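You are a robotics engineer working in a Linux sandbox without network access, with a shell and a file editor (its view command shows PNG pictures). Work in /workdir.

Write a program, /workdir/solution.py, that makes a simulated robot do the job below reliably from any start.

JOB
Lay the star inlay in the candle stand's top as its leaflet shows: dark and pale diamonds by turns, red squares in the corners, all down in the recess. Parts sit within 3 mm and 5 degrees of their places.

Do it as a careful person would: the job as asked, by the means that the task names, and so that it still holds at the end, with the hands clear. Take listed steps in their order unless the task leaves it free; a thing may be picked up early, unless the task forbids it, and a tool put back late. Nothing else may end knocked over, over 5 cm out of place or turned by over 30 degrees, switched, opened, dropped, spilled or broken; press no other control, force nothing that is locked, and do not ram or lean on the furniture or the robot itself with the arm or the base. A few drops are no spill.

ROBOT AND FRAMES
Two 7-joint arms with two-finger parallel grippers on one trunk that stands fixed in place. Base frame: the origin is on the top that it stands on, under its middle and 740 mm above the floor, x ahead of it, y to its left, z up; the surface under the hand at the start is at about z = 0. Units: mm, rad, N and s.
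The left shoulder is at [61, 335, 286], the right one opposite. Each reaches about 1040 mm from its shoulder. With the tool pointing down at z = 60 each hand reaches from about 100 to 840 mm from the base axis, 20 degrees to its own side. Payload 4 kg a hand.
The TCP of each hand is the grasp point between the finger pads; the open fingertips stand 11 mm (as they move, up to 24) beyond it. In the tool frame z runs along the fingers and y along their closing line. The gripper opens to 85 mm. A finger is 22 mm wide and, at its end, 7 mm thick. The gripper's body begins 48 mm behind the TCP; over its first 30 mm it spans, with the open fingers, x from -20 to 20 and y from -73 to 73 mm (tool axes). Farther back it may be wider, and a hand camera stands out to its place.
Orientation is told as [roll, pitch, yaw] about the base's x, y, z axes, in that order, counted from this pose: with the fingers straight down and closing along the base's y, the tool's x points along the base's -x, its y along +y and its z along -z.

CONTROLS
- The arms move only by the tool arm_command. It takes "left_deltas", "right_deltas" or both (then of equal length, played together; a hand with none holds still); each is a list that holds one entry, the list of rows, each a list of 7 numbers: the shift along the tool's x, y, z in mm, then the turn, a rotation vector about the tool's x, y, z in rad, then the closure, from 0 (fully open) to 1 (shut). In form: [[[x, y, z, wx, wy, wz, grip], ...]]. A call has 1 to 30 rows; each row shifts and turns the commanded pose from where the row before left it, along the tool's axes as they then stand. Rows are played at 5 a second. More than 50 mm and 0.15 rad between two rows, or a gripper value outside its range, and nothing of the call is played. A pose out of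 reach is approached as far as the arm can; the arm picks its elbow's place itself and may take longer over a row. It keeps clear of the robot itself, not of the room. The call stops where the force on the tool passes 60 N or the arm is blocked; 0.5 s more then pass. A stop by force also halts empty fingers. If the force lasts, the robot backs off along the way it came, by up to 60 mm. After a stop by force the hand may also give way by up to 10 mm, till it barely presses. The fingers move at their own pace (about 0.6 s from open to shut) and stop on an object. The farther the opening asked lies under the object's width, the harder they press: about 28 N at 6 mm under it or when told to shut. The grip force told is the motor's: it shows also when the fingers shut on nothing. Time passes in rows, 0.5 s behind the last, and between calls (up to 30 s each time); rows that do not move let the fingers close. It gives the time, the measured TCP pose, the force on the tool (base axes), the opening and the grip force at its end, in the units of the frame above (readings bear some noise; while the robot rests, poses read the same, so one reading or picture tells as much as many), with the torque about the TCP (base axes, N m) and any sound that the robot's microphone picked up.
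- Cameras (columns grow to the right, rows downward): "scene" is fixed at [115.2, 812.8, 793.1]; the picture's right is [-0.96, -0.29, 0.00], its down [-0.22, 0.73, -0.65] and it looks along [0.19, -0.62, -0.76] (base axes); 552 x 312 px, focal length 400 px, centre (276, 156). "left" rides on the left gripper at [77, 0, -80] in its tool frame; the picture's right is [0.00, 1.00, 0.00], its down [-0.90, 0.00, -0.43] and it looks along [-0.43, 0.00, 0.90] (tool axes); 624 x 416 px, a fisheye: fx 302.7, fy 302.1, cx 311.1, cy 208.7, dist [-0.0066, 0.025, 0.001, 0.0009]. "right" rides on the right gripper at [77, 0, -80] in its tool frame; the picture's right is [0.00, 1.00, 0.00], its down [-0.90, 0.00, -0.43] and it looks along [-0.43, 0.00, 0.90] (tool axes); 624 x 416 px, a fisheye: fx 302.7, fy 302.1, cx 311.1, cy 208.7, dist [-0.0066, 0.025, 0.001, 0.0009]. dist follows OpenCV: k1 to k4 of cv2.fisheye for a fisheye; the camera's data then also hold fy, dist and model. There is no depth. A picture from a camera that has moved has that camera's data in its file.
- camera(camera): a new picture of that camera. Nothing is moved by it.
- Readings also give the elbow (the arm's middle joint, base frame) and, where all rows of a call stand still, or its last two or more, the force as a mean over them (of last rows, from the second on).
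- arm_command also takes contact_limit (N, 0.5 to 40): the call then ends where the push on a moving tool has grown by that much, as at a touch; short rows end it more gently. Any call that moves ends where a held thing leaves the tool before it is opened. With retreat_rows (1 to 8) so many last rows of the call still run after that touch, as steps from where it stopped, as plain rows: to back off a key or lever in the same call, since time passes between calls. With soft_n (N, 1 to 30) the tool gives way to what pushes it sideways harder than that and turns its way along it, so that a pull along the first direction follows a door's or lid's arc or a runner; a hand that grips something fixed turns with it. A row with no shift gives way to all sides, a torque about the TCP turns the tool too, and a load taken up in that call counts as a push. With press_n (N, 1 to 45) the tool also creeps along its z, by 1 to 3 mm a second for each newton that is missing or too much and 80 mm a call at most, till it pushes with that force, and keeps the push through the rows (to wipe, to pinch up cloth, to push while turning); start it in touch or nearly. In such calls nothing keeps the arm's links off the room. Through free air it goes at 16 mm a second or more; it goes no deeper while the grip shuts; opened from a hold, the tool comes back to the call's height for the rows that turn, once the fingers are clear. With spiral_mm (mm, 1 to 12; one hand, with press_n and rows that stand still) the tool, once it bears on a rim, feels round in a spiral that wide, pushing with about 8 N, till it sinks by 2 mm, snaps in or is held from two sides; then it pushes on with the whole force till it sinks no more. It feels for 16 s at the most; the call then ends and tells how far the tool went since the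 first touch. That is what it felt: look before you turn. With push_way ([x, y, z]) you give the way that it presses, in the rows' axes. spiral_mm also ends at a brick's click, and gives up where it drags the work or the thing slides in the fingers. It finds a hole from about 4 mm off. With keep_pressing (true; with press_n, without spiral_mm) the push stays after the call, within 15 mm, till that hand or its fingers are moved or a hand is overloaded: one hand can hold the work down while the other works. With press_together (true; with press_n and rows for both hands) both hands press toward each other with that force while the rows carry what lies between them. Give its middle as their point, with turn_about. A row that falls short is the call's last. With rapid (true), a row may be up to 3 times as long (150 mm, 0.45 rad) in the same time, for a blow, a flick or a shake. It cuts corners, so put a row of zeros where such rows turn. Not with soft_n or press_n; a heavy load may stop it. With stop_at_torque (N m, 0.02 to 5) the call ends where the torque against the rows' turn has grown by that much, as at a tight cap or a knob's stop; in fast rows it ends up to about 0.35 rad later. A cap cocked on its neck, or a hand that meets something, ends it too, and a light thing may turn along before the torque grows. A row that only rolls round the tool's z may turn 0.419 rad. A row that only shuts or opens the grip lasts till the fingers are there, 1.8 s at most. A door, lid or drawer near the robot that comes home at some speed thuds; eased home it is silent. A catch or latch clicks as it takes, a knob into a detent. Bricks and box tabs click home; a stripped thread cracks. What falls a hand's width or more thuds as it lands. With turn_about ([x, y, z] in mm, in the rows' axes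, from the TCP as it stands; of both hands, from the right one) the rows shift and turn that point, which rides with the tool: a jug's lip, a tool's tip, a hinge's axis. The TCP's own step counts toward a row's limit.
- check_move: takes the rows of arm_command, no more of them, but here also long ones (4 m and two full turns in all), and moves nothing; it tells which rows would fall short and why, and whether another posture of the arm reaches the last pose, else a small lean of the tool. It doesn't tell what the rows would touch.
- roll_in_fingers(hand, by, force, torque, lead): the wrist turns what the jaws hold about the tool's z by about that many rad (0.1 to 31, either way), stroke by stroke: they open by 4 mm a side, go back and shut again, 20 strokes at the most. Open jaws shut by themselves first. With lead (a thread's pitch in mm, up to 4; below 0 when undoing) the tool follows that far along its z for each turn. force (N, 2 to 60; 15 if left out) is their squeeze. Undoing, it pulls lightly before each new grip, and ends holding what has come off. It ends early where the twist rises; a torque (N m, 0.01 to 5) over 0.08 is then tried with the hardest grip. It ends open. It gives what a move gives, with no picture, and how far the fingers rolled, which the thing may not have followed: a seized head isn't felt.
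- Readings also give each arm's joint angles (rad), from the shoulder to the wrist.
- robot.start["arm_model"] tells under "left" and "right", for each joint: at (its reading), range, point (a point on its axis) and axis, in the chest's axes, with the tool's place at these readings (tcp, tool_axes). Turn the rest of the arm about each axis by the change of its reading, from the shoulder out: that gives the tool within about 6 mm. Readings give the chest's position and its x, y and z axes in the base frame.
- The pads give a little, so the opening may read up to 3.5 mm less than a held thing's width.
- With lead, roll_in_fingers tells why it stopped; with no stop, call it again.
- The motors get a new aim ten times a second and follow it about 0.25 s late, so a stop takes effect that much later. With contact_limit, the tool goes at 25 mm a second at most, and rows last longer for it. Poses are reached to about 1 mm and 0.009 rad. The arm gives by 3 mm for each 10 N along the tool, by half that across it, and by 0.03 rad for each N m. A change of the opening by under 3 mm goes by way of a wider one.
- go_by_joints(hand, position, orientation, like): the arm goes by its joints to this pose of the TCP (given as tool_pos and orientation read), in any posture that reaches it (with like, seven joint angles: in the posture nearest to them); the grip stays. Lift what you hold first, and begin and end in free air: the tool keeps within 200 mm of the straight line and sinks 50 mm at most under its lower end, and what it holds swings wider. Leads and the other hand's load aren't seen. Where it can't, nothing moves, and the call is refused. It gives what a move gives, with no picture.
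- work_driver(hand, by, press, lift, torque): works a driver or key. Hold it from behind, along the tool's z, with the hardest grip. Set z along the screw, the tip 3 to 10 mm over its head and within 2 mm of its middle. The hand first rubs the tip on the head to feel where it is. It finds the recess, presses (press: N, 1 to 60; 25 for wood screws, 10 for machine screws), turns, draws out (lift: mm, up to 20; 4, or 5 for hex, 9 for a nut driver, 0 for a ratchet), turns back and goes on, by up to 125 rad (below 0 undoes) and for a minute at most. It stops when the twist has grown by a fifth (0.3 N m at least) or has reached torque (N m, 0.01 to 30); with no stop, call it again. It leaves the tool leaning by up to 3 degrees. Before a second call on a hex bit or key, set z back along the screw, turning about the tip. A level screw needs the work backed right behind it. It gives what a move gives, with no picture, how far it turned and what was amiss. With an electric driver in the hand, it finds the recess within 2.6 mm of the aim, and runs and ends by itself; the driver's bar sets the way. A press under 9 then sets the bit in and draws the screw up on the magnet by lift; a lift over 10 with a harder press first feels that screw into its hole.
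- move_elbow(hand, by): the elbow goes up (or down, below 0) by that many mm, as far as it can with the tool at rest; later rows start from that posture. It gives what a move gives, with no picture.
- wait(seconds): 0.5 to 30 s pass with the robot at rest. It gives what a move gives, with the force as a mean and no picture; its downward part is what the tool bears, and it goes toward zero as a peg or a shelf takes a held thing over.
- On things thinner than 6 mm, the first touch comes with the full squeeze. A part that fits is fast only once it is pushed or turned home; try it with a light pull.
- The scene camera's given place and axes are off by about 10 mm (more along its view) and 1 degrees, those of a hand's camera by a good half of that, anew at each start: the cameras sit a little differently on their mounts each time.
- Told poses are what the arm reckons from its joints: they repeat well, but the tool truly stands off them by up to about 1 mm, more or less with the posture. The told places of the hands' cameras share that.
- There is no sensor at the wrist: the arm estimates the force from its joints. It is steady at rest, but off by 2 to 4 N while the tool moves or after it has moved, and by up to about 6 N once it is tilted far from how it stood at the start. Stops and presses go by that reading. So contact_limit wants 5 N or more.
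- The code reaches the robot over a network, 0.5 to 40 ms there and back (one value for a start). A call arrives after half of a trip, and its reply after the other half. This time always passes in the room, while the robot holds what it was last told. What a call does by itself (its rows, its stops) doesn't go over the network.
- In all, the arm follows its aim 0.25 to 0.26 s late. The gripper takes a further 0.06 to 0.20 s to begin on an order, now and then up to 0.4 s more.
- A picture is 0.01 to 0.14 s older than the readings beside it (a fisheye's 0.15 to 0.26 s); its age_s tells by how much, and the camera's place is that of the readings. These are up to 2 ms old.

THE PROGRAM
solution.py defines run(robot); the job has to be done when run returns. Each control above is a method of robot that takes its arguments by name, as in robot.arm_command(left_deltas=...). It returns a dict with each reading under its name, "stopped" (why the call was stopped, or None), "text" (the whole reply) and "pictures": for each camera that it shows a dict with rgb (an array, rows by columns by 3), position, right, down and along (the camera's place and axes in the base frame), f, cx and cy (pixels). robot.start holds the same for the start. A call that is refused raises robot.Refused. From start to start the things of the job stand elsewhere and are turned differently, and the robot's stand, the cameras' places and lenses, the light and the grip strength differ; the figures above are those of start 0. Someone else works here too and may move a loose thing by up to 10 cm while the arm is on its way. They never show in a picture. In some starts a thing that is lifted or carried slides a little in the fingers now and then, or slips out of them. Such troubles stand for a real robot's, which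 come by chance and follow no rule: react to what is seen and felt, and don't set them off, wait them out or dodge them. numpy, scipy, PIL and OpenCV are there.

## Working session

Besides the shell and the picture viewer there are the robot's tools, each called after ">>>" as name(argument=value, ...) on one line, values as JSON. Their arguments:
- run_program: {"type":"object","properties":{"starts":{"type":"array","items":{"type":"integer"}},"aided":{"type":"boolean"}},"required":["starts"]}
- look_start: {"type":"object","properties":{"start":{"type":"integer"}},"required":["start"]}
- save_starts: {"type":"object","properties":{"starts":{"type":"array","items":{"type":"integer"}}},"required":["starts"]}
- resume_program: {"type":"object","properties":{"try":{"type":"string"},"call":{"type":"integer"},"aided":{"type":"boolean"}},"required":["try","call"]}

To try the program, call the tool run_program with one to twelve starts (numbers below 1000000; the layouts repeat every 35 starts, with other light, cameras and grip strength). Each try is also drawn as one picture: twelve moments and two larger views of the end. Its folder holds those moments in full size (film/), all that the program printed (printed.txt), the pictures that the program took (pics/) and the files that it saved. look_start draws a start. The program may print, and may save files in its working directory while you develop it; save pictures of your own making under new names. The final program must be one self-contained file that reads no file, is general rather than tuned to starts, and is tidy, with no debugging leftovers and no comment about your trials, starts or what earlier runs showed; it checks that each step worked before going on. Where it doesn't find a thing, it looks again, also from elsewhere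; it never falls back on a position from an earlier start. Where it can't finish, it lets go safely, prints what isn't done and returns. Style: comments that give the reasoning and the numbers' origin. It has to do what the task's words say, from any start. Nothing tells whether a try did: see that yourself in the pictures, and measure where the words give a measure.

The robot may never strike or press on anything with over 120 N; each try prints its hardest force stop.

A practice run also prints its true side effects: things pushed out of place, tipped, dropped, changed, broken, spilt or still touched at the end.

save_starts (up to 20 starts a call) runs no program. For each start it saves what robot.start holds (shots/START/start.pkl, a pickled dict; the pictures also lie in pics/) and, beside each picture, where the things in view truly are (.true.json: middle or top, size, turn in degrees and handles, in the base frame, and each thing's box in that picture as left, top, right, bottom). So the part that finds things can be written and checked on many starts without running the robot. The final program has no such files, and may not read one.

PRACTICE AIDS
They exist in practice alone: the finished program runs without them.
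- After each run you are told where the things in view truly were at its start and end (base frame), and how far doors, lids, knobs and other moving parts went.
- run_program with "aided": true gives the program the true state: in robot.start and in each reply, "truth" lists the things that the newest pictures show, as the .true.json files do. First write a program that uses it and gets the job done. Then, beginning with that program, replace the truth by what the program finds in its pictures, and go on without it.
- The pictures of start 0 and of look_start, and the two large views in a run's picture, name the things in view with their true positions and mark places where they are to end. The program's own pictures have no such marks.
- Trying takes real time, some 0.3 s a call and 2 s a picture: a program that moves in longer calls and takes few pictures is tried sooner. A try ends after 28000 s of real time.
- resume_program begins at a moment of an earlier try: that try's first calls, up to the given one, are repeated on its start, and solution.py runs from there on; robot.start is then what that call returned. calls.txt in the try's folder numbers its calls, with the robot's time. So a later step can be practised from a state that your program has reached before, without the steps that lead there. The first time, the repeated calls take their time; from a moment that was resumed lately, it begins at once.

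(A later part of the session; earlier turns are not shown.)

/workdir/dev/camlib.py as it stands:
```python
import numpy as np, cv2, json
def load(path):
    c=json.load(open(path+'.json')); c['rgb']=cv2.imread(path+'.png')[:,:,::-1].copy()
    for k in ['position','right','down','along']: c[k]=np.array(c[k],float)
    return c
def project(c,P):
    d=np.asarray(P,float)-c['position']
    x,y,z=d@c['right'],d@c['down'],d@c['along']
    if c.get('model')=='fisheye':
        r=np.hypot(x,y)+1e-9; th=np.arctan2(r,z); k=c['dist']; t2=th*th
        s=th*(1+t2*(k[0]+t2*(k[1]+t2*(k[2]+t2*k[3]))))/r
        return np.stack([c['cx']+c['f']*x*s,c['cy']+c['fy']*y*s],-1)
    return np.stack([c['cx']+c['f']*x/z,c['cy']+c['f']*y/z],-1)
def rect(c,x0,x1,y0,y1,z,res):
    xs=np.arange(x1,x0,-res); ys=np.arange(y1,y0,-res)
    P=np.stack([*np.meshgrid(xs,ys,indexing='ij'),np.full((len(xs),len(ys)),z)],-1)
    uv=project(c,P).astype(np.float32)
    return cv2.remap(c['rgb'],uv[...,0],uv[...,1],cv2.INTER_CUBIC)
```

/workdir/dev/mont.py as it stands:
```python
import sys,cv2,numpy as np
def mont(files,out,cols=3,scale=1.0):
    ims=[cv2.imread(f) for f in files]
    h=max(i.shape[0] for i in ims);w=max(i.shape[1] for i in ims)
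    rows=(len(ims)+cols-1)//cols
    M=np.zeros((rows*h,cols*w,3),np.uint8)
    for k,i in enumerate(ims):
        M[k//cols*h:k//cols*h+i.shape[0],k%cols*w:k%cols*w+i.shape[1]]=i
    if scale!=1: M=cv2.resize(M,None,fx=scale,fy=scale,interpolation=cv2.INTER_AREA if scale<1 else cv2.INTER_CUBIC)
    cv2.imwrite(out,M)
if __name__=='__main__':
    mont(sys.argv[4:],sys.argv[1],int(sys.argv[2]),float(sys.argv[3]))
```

>>> run_program(starts=[0])

```text
start 0: the program ran to its end; ended at 51 s after 27 calls; force stops 0; side effects: none; picture: runs/007_start0/film.png
truly, at the start (base frame, mm): candle stand top middle [340.0, 195.0, 14.0], turned -90.0 degrees; walnut diamond middle [86.0, 440.0, 7.0], turned -177.0 degrees; holly diamond middle [195.0, 386.0, 7.0], turned 145.0 degrees; walnut diamond middle [325.0, 421.0, 7.0], turned 149.0 degrees; holly diamond middle [309.0, 510.0, 7.0], turned -159.0 degrees; walnut diamond middle [173.0, 85.0, 7.0], turned -83.0 degrees; holly diamond middle [245.0, -61.0, 7.0], turned 23.0 degrees; walnut diamond middle [367.0, -88.0, 7.0], turned -90.0 degrees; holly diamond middle [324.0, 27.0, 7.0], turned 2.0 degrees; padauk square middle [547.0, 468.0, 7.0], turned -170.0 degrees; padauk square middle [439.0, 394.0, 7.0], turned 50.0 degrees; padauk square middle [468.0, 27.0, 7.0], turned -76.0 degrees; padauk square middle [430.0, -56.0, 7.0], turned -62.0 degrees; inlay leaflet middle [616.0, 141.0, 133.0], turned -91.0 degrees; retaining ring middle [347.0, -165.0, 12.0], turned -90.0 degrees; fluid nozzle middle [273.0, -135.0, 11.0], turned -90.0 degrees
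truly, at the end (base frame, mm): candle stand top middle [340.0, 195.0, 14.0], turned -90.0 degrees; walnut diamond middle [86.0, 440.0, 7.0], turned -177.0 degrees; holly diamond middle [195.0, 386.0, 7.0], turned 145.0 degrees; walnut diamond middle [325.0, 421.0, 7.0], turned 149.0 degrees; holly diamond middle [309.0, 510.0, 7.0], turned -159.0 degrees; walnut diamond middle [173.0, 85.0, 7.0], turned -83.0 degrees; holly diamond middle [245.0, -61.0, 7.0], turned 23.0 degrees; walnut diamond middle [367.0, -88.0, 7.0], turned -90.0 degrees; holly diamond middle [324.0, 27.0, 7.0], turned 2.0 degrees; padauk square middle [547.0, 468.0, 7.0], turned -170.0 degrees; padauk square middle [439.0, 394.0, 7.0], turned 50.0 degrees; padauk square middle [468.0, 27.0, 7.0], turned -76.0 degrees; padauk square middle [430.0, -56.0, 7.0], turned -62.0 degrees; fluid nozzle middle [273.0, -135.0, 11.0], turned -90.0 degrees; air baffle middle [205.0, -135.0, 5.0], turned -90.0 degrees; retaining ring middle [347.0, -165.0, 12.0], turned -90.0 degrees
 F [2.3, -0.5, 1.0] w 51.3 0.2  t 30.4
 r [250.  15.  30.] err [ 0.4  0.5 -0.3] [0 0 0] q [1.089, 0.649, 0.033, 2.032, -0.044, 0.463, 2.121] F [1.5, -1.3, 0.8] w 0.0 23.2  t 31.7
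 r [250.  15.  10.] err [ 0.1  0.3 14.2] [0 0 0] q [1.086, 0.663, 0.031, 2.035, -0.042, 0.445, 2.119] F [1.7, -1.6, 0.9] w 0.0 22.4 stopped in row 9 (right hand): the force on the tool changed by as much as was asked; the commanded pose now lies on the row's line, as far along as the tool got t 34.0
wait r [250.1  15.3  24.2] err [0.1 0.1 0. ] [0 0 0] q [1.086, 0.663, 0.031, 2.033, -0.042, 0.445, 2.119] F [1.7, -1.5, 0.6] w 0.0 22.7  t 35.0
 r [250.  15.  30.] err [0.3 0.3 0.2] [0 0 0] q [1.086, 0.648, 0.03, 2.032, -0.04, 0.463, 2.115] F [2.1, 0.1, 0.3] w 28.8 0.2  t 36.1
 r [250.  15.  10.] err [ 0.1  0.6 13.7] [0 0 0] q [1.084, 0.663, 0.028, 2.033, -0.038, 0.445, 2.114] F [1.4, 0.0, 0.4] w 28.8 0.1 stopped in row 9 (right hand): the force on the tool changed by as much as was asked; the commanded pose now lies on the row's line, as far along as the tool got t 38.5
wait r [250.1  15.6  23.7] err [0. 0. 0.] [0 0 0] q [1.086, 0.663, 0.028, 2.033, -0.038, 0.445, 2.112] F [1.4, -0.1, 0.3] w 28.8 0.1  t 39.5
 r [250.  15.  30.] err [-0.4  0.4 -0.4] [0 0 0] q [1.084, 0.649, 0.026, 2.033, -0.035, 0.461, 2.11] F [2.0, -0.7, -0.1] w 40.7 0.1  t 40.6
 r [250.  15.  10.] err [ 0.1  0.3 12.6] [0 0 0] q [1.08, 0.667, 0.023, 2.035, -0.031, 0.44, 2.108] F [1.7, 0.1, 0.8] w 40.7 0.0 stopped in row 12 (right hand): the force on the tool changed by as much as was asked; the commanded pose now lies on the row's line, as far along as the tool got t 43.5
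wait r [250.1  15.3  22.6] err [0. 0. 0.] [0 0 0] q [1.08, 0.667, 0.023, 2.035, -0.031, 0.44, 2.108] F [1.6, 0.2, 0.6] w 40.7 0.3  t 44.5
 r [250.  15.  30.] err [-0.2 -0.2 -0.5] [0 0 0] q [1.08, 0.649, 0.023, 2.035, -0.03, 0.457, 2.105] F [0.9, 0.2, 1.2] w 54.7 0.0  t 45.6
 r [250.  15.  10.] err [-0.1  0.  10.2] [0 0 0] q [1.077, 0.672, 0.017, 2.039, -0.026, 0.433, 2.103] F [0.8, -0.1, 2.2] w 54.7 0.1 stopped in row 13 (right hand): the force on the tool changed by as much as was asked; the commanded pose now lies on the row's line, as far along as the tool got t 48.6
wait r [249.9  15.   20.2] err [0.1 0.  0. ] [0 0 0] q [1.077, 0.672, 0.019, 2.037, -0.026, 0.433, 2.103] F [0.8, -0.1, 2.2] w 54.7 0.2  t 49.6
 r [250.  15. 100.] err [-0.3 -0.7  0.4] [ 2 -2  0] q [1.066, 0.489, 0.003, 1.986, -0.002, 0.663, 2.08] F [1.6, 0.4, 2.2] w 54.7 0.0  t 50.5
```

```bash
cd /workdir; d=$(ls -d runs/*|tail -1); cat $d/printed.txt | cut -c1-170; python3 dev/mont.py view/a.png 3 1 $(ls $d/pics/*.png | grep -v 000_)
```

```text
 r [300.   0. 130.] err [0.2 0.3 0. ] [ 1  0 -2] q [0.929, 0.459, -0.012, 1.901, 0.007, 0.778, 2.194] F [1.9, -0.2, 0.1] w 51.3 0.1  t 2.1
 l [400. 420. 250.] err [-0.6 -0.4  0. ] [ 2 -7 -2] q [0.401, 0.19, 0.789, 1.894, -0.15, 1.112, -2.695] F [0.2, 0.6, 0.5] w 85.1 0.0  t 3.4
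 l [330. 330. 250.] err [ 0.4  0.3 -0.2] [-2  0  0] q [-0.234, 0.291, 0.541, 2.065, -0.648, 1.473, -0.487] F [0.3, 0.1, -0.3] w 85.1 0.0  t 7.1
 r [300.   0. 130.] err [ 0.6  0.5 -0.1] [ 2  2 -1] q [1.234, 0.476, 0.41, 1.911, -0.262, 0.806, 0.888] F [1.6, -0.7, -0.5] w 51.3 0.2  t 10.7
 l [380. 420. 230.] err [-0.4 -0.1  0.6] [ 0  4 -2] q [0.379, 0.171, 0.764, 1.981, -0.134, 1.044, -2.693] F [-0.7, -0.5, 0.2] w 85.1 0.0  t 14.4
 l [330. 440. 300.] err [-0.5 -0.5 -0.4] [-1 -2 -1] q [0.707, 1.405, 2.686, 2.058, -0.799, 1.869, -2.934] F [-1.5, 1.1, 2.4] w 85.1 0.1  t 21.2
 l [380. 420. 260.] err [-0.4  0.5 -0.3] [-2 -2 -2] q [0.724, 0.941, 2.049, 1.927, -0.813, 1.717, -1.721] F [3.2, 1.4, 1.3] w 85.1 0.1  t 24.7
 r [300.  60. 220.] err [0.5 0.3 0.2] [ 3  1 -1] q [0.583, 0.93, -0.213, 1.073, -0.426, 1.827, 2.409] F [3.3, 0.2, 0.3] w 51.3 0.1  t 28.4
 r [250.  20.  80.] err [1.  0.3 0.2] [ 4 -2  0] q [1.086, 0.539, 0.024, 1.986, -0.021, 0.613, 2.094] F [2.3, -0.5, 1.0] w 51.3 0.2  t 30.4
 r [250.  15.  30.] err [ 0.4  0.5 -0.3] [0 0 0] q [1.089, 0.649, 0.033, 2.032, -0.044, 0.463, 2.121] F [1.5, -1.3, 0.8] w 0.0 23.2  t 31.7
 r [250.  15.  10.] err [ 0.1  0.3 14.2] [0 0 0] q [1.086, 0.663, 0.031, 2.035, -0.042, 0.445, 2.119] F [1.7, -1.6, 0.9] w 0.0 22.4 stopped in row 9 (right hand): the for
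wait r [250.1  15.3  24.2] err [0.1 0.1 0. ] [0 0 0] q [1.086, 0.663, 0.031, 2.033, -0.042, 0.445, 2.119] F [1.7, -1.5, 0.6] w 0.0 22.7  t 35.0
 r [250.  15.  30.] err [0.3 0.3 0.2] [0 0 0] q [1.086, 0.648, 0.03, 2.032, -0.04, 0.463, 2.115] F [2.1, 0.1, 0.3] w 28.8 0.2  t 36.1
 r [250.  15.  10.] err [ 0.1  0.6 13.7] [0 0 0] q [1.084, 0.663, 0.028, 2.033, -0.038, 0.445, 2.114] F [1.4, 0.0, 0.4] w 28.8 0.1 stopped in row 9 (right hand): the forc
wait r [250.1  15.6  23.7] err [0. 0. 0.] [0 0 0] q [1.086, 0.663, 0.028, 2.033, -0.038, 0.445, 2.112] F [1.4, -0.1, 0.3] w 28.8 0.1  t 39.5
 r [250.  15.  30.] err [-0.4  0.4 -0.4] [0 0 0] q [1.084, 0.649, 0.026, 2.033, -0.035, 0.461, 2.11] F [2.0, -0.7, -0.1] w 40.7 0.1  t 40.6
 r [250.  15.  10.] err [ 0.1  0.3 12.6] [0 0 0] q [1.08, 0.667, 0.023, 2.035, -0.031, 0.44, 2.108] F [1.7, 0.1, 0.8] w 40.7 0.0 stopped in row 12 (right hand): the force
wait r [250.1  15.3  22.6] err [0. 0. 0.] [0 0 0] q [1.08, 0.667, 0.023, 2.035, -0.031, 0.44, 2.108] F [1.6, 0.2, 0.6] w 40.7 0.3  t 44.5
 r [250.  15.  30.] err [-0.2 -0.2 -0.5] [0 0 0] q [1.08, 0.649, 0.023, 2.035, -0.03, 0.457, 2.105] F [0.9, 0.2, 1.2] w 54.7 0.0  t 45.6
 r [250.  15.  10.] err [-0.1  0.  10.2] [0 0 0] q [1.077, 0.672, 0.017, 2.039, -0.026, 0.433, 2.103] F [0.8, -0.1, 2.2] w 54.7 0.1 stopped in row 13 (right hand): the fo
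wait r [249.9  15.   20.2] err [0.1 0.  0. ] [0 0 0] q [1.077, 0.672, 0.019, 2.037, -0.026, 0.433, 2.103] F [0.8, -0.1, 2.2] w 54.7 0.2  t 49.6
 r [250.  15. 100.] err [-0.3 -0.7  0.4] [ 2 -2  0] q [1.066, 0.489, 0.003, 1.986, -0.002, 0.663, 2.08] F [1.6, 0.4, 2.2] w 54.7 0.0  t 50.5
```

View /workdir/view/a.png

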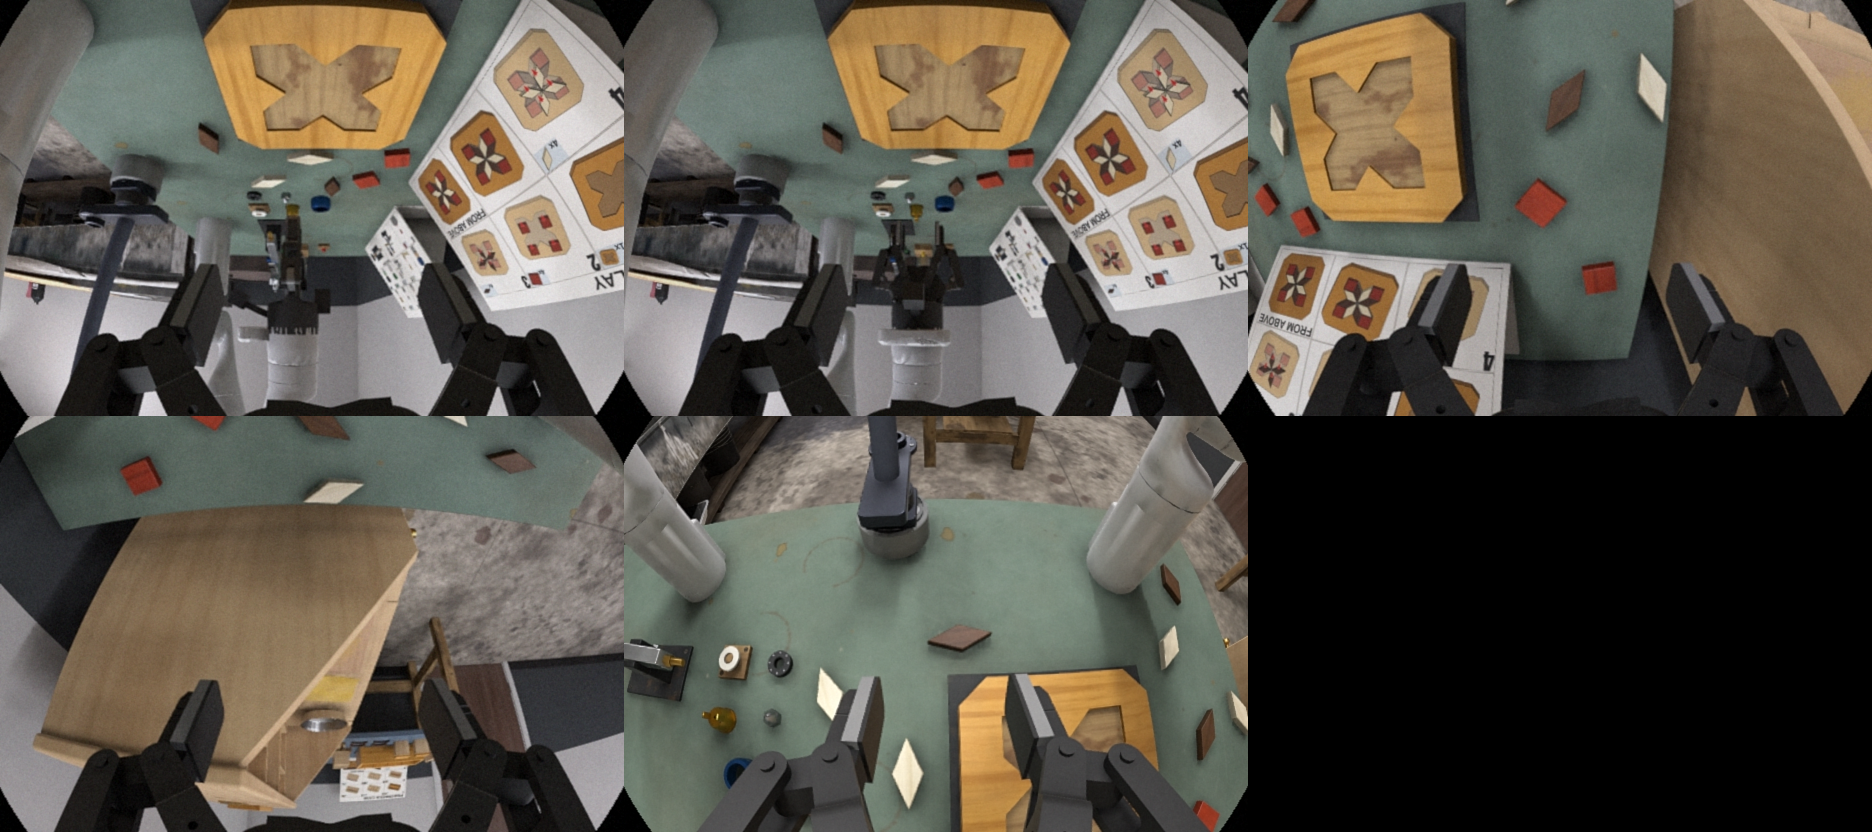

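```bash
cd /workdir; cat > dev/t3.py <<'E'
from camlib import *
d='runs/007_start0/pics/'
import glob
fs=sorted(f[:-4] for f in glob.glob(d+'*.png') if '000_' not in f);print(fs)
cs=[load(f) for f in fs]
def plane(c,o,a,b,ua,ub,res,grid):
    A=np.arange(ua[0],ua[1],res);Bv=np.arange(ub[1],ub[0],-res)
    P=np.array(o)+A[None,:,None]*np.array(a)+Bv[:,None,None]*np.array(b)
    uv=project(c,P).astype(np.float32)
    im=cv2.remap(c['rgb'],uv[...,0],uv[...,1],cv2.INTER_CUBIC)
    im=(255*(im/255.)**0.6).astype(np.uint8)
    for g in range(-1000,1000,grid):
        if ua[0]<g<ua[1]: x=int((g-ua[0])/res);im[::3,x]=(255,0,0);cv2.putText(im,str(g),(x+1,10),0,0.35,(0,0,255),1)
        if ub[0]<g<ub[1]: y=int((ub[1]-g)/res);im[y,::3]=(255,0,0);cv2.putText(im,str(g),(0,y-1),0,0.35,(0,0,255),1)
    return im
a=plane(cs[0],[300,0,130],[-1,0,0],[0,0,1],(-110,140),(-40,260),0.5,25)
b=plane(cs[1],[300,0,130],[-1,0,0],[0,0,1],(-110,140),(-40,260),0.5,25)
p=plane(cs[0],[0,0,0],[1,0,0],[0,0,1],(-250,250),(-50,550),1,50)
top=np.hstack([a,b,p])
t1=plane(cs[3],[0,0,0],[1,0,0],[0,1,0],(-200,800),(350,650),2,50)
t2=plane(cs[2],[0,0,0],[1,0,0],[0,1,0],(-200,800),(350,650),2,50)
t3=plane(cs[4],[0,0,0],[1,0,0],[0,1,0],(-200,400),(-400,600),2,50).transpose(1,0,2)[:, :]
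s0=load('shots/0/pics/000_left')
ims=[]
for y in [550,570,590]:
    u=plane(cs[3],[0,y,0],[1,0,0],[0,0,1],(0,1000),(-100,500),2,100);v=plane(load('shots/0/pics/000_scene'),[0,y,0],[1,0,0],[0,0,1],(0,1000),(-100,500),2,100)
    ims.append((u//2+v//2))
cv2.imwrite('view/a.png',np.vstack([top,np.hstack([np.vstack([t1,t2]),t3,t3*0]),np.hstack(ims)])[:,:,::-1])
E
python3 dev/t3.py
```

```text
['runs/007_start0/pics/005_left', 'runs/007_start0/pics/007_left', 'runs/007_start0/pics/010_left', 'runs/007_start0/pics/013_left', 'runs/007_start0/pics/017_right']
```

View /workdir/view/a.png

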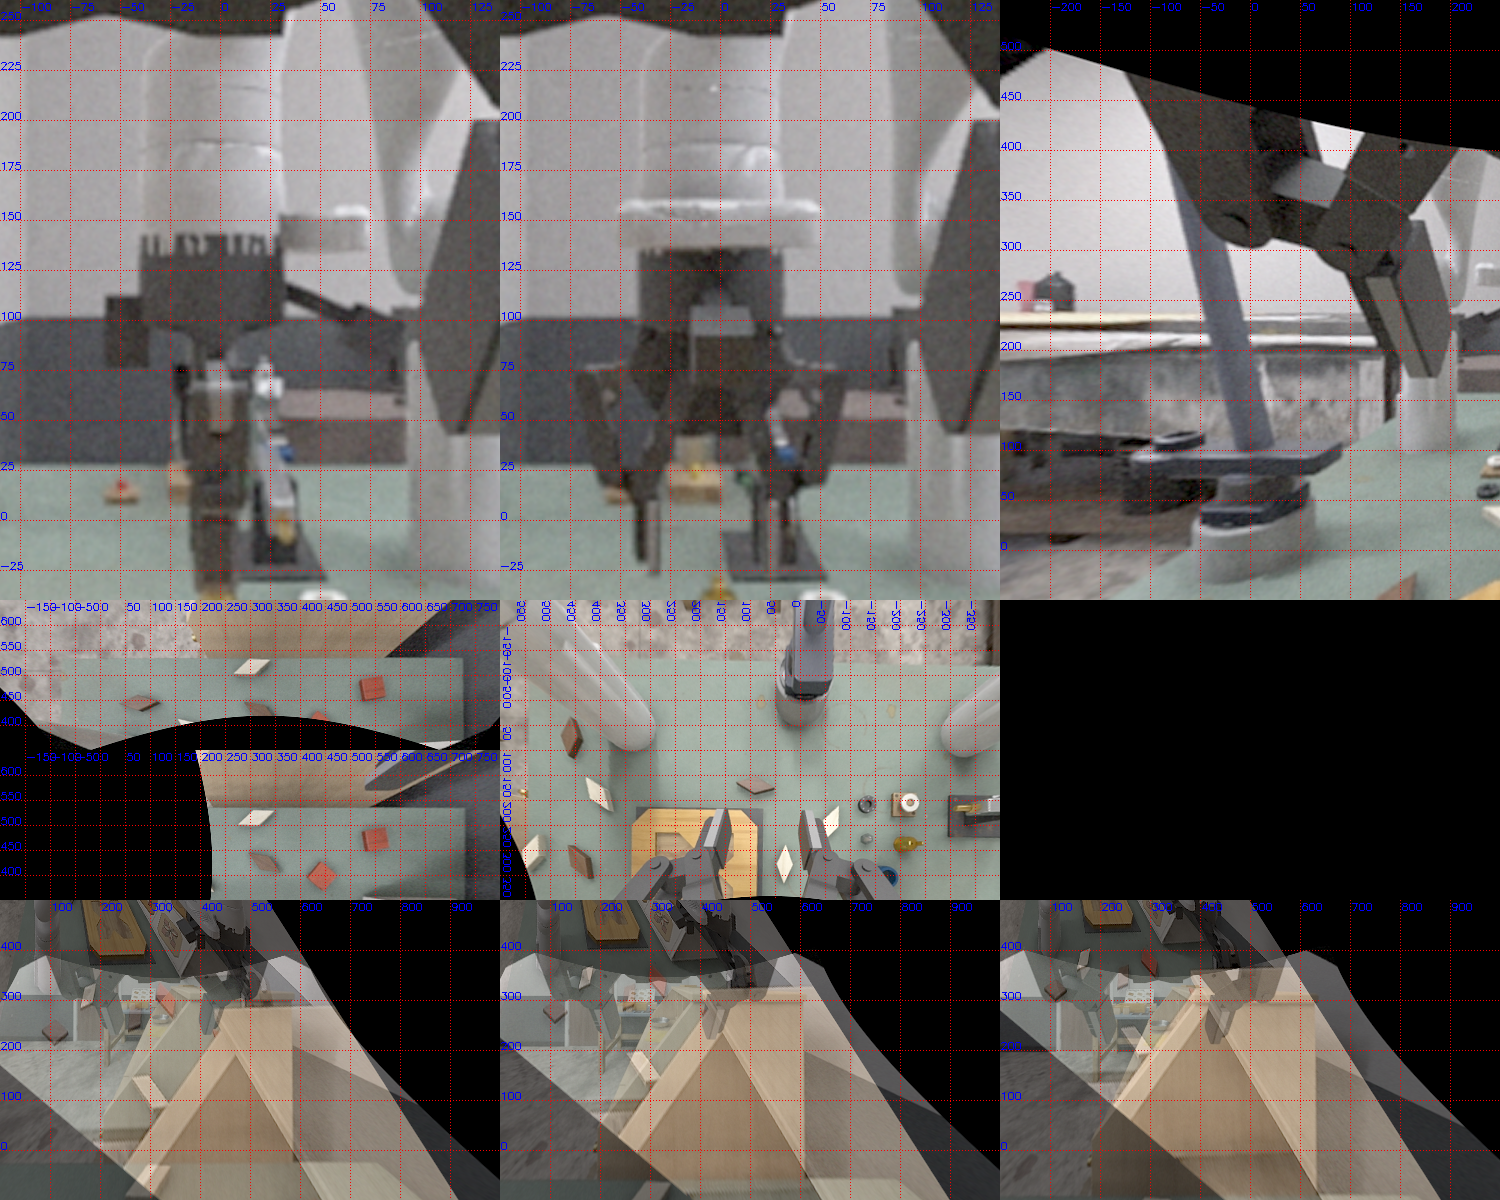

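```bash
cd /workdir; cat > dev/t4.py <<'E'
from camlib import *
np.set_printoptions(suppress=True,linewidth=200,precision=2)
def truth(s):
    th={}
    for c in ['scene','left','right']:
        for t in json.load(open(f'shots/{s}/pics/000_{c}.true.json'))['things']: th[(t['name'],tuple(t['centre']))]=t
    return list(th.values())
if __name__=='__main__':
  S={}
  intr=[]
  for s in range(40):
    for cam in ['left','right','scene']:
        c=load(f'shots/{s}/pics/000_{cam}');im=cv2.GaussianBlur(c['rgb'].astype(np.float32),(0,0),1)
        if cam!='scene': intr.append([c['f'],c['cx'],c['cy'],c['dist'][0]])
        L=np.log(im+4)
        g=L[...,1]-0.5*(L[...,0]+L[...,2]); rg=L[...,0]-L[...,1]
        m=(g>0.06)&(im[...,1]>50)&(rg<0.02)
        if m.mean()<0.02: print('little table',s,cam,m.mean()); continue
        ref=np.median(L[m],0)
        S.setdefault(('table_abs',cam=='scene'),[]).append([ref[1],ref[0]-ref[1],ref[2]-ref[1]])
        def add(n,P):
            u=project(c,P)
            if 3<u[0]<im.shape[1]-3 and 3<u[1]<(260 if cam!='scene' else 300):
                l=L[int(u[1]+.5),int(u[0]+.5)]-ref; S.setdefault((n,cam=='scene'),[]).append([l[1],l[0]-l[1],l[2]-l[1]])
        for t in json.load(open(f'shots/{s}/pics/000_{cam}.true.json'))['things']:
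            if 'box' not in t: continue
            if 'diamond' in t['name'] or 'square' in t['name']:
                add(t['name'],t['centre'][:2]+[13])
            if t['name']=='candle stand top':
                a=np.radians(t['yaw'])
                for k in range(8):
                    b=a+k*np.pi/4
                    add('rim',np.r_[np.array(t['centre'][:2])+(93 if k%2==0 else 120)*np.array([np.cos(b),np.sin(b)]),24])
                    add('floor',np.r_[np.array(t['centre'][:2])+(20 if k%2==0 else 65)*np.array([np.cos(b),np.sin(b)]),19])
  print(np.percentile(intr,[0,50,100],axis=0))
  for k,v in sorted(S.items()):
    print(k,len(v)); print(np.percentile(v,[0,2,10,50,90,98,100],axis=0).T)
E
python3 dev/t4.py
```

```text
little table 4 left 0.0
[[302.7  311.1  208.7   -0.01]
 [302.7  311.1  208.7   -0.01]
 [302.7  311.1  208.7   -0.01]]
('floor', False) 533
[[-3.25 -0.18 -0.01  0.19  0.3   0.36  0.43]
 [ 0.11  0.29  0.29  0.31  0.37  0.4   0.42]
 [-0.32 -0.26 -0.25 -0.24 -0.22 -0.21  0.11]]
('floor', True) 320
[[-1.3  -0.26 -0.09  0.14  0.25  0.44  0.75]
 [ 0.06  0.12  0.3   0.33  0.39  0.42  0.45]
 [-0.61 -0.56 -0.34 -0.25 -0.22  0.12  0.27]]
('holly diamond', False) 220
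[[-2.66 -0.36  0.35  0.63  0.72  0.77  0.81]
 [-0.    0.04  0.13  0.16  0.18  0.19  0.22]
 [-0.15 -0.06 -0.04 -0.02 -0.    0.01  0.07]]
('holly diamond', True) 153
[[-1.19 -0.39 -0.15  0.35  0.67  0.74  0.78]
 [-0.92 -0.02 -0.01  0.15  0.17  0.19  0.22]
 [-0.12 -0.08 -0.04 -0.02  0.    0.06  0.6 ]]
('padauk square', False) 231
[[-1.19 -0.89 -0.78 -0.53 -0.39 -0.29 -0.12]
 [ 0.49  0.77  0.88  0.99  1.05  1.08  1.09]
 [-0.37 -0.35 -0.3  -0.21 -0.13 -0.07 -0.03]]
('padauk square', True) 156
[[-1.14 -1.01 -0.81 -0.52 -0.11  0.25  0.63]
 [-0.02 -0.01  0.03  0.8   1.02  1.05  1.08]
 [-0.33 -0.29 -0.26 -0.15 -0.    0.08  0.1 ]]
('rim', False) 492
[[-2.46  0.06  0.17  0.28  0.39  0.45  0.51]
 [ 0.29  0.37  0.39  0.41  0.44  0.45  0.51]
 [-0.67 -0.64 -0.6  -0.55 -0.46 -0.39 -0.22]]
('rim', True) 320
[[-1.25 -0.64 -0.    0.22  0.33  0.4   0.56]
 [-0.    0.05  0.25  0.41  0.45  0.47  0.5 ]
 [-0.67 -0.64 -0.6  -0.54 -0.19  0.11  0.27]]
('table_abs', False) 79
[[ 4.39  4.42  4.61  4.72  4.83  4.89  5.05]
 [-0.19 -0.16 -0.14 -0.11 -0.09 -0.05 -0.  ]
 [-0.2  -0.14 -0.13 -0.1  -0.07 -0.06 -0.06]]
('table_abs', True) 40
[[ 4.51  4.51  4.57  4.64  4.73  4.79  4.84]
 [-0.17 -0.17 -0.14 -0.11 -0.09 -0.08 -0.08]
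 [-0.14 -0.13 -0.12 -0.1  -0.07 -0.05 -0.04]]
('walnut diamond', False) 187
[[-3.19 -1.21 -0.7  -0.5  -0.29 -0.09  0.13]
 [ 0.01  0.1   0.28  0.39  0.43  0.45  0.48]
 [-0.26 -0.24 -0.2  -0.12 -0.03  0.01  0.13]]
('walnut diamond', True) 147
[[-1.3  -1.03 -0.77 -0.38 -0.03  0.04  0.36]
 [-0.02 -0.02 -0.01  0.17  0.41  0.44  0.45]
 [-0.26 -0.24 -0.17 -0.05  0.01  0.02  0.11]]
```

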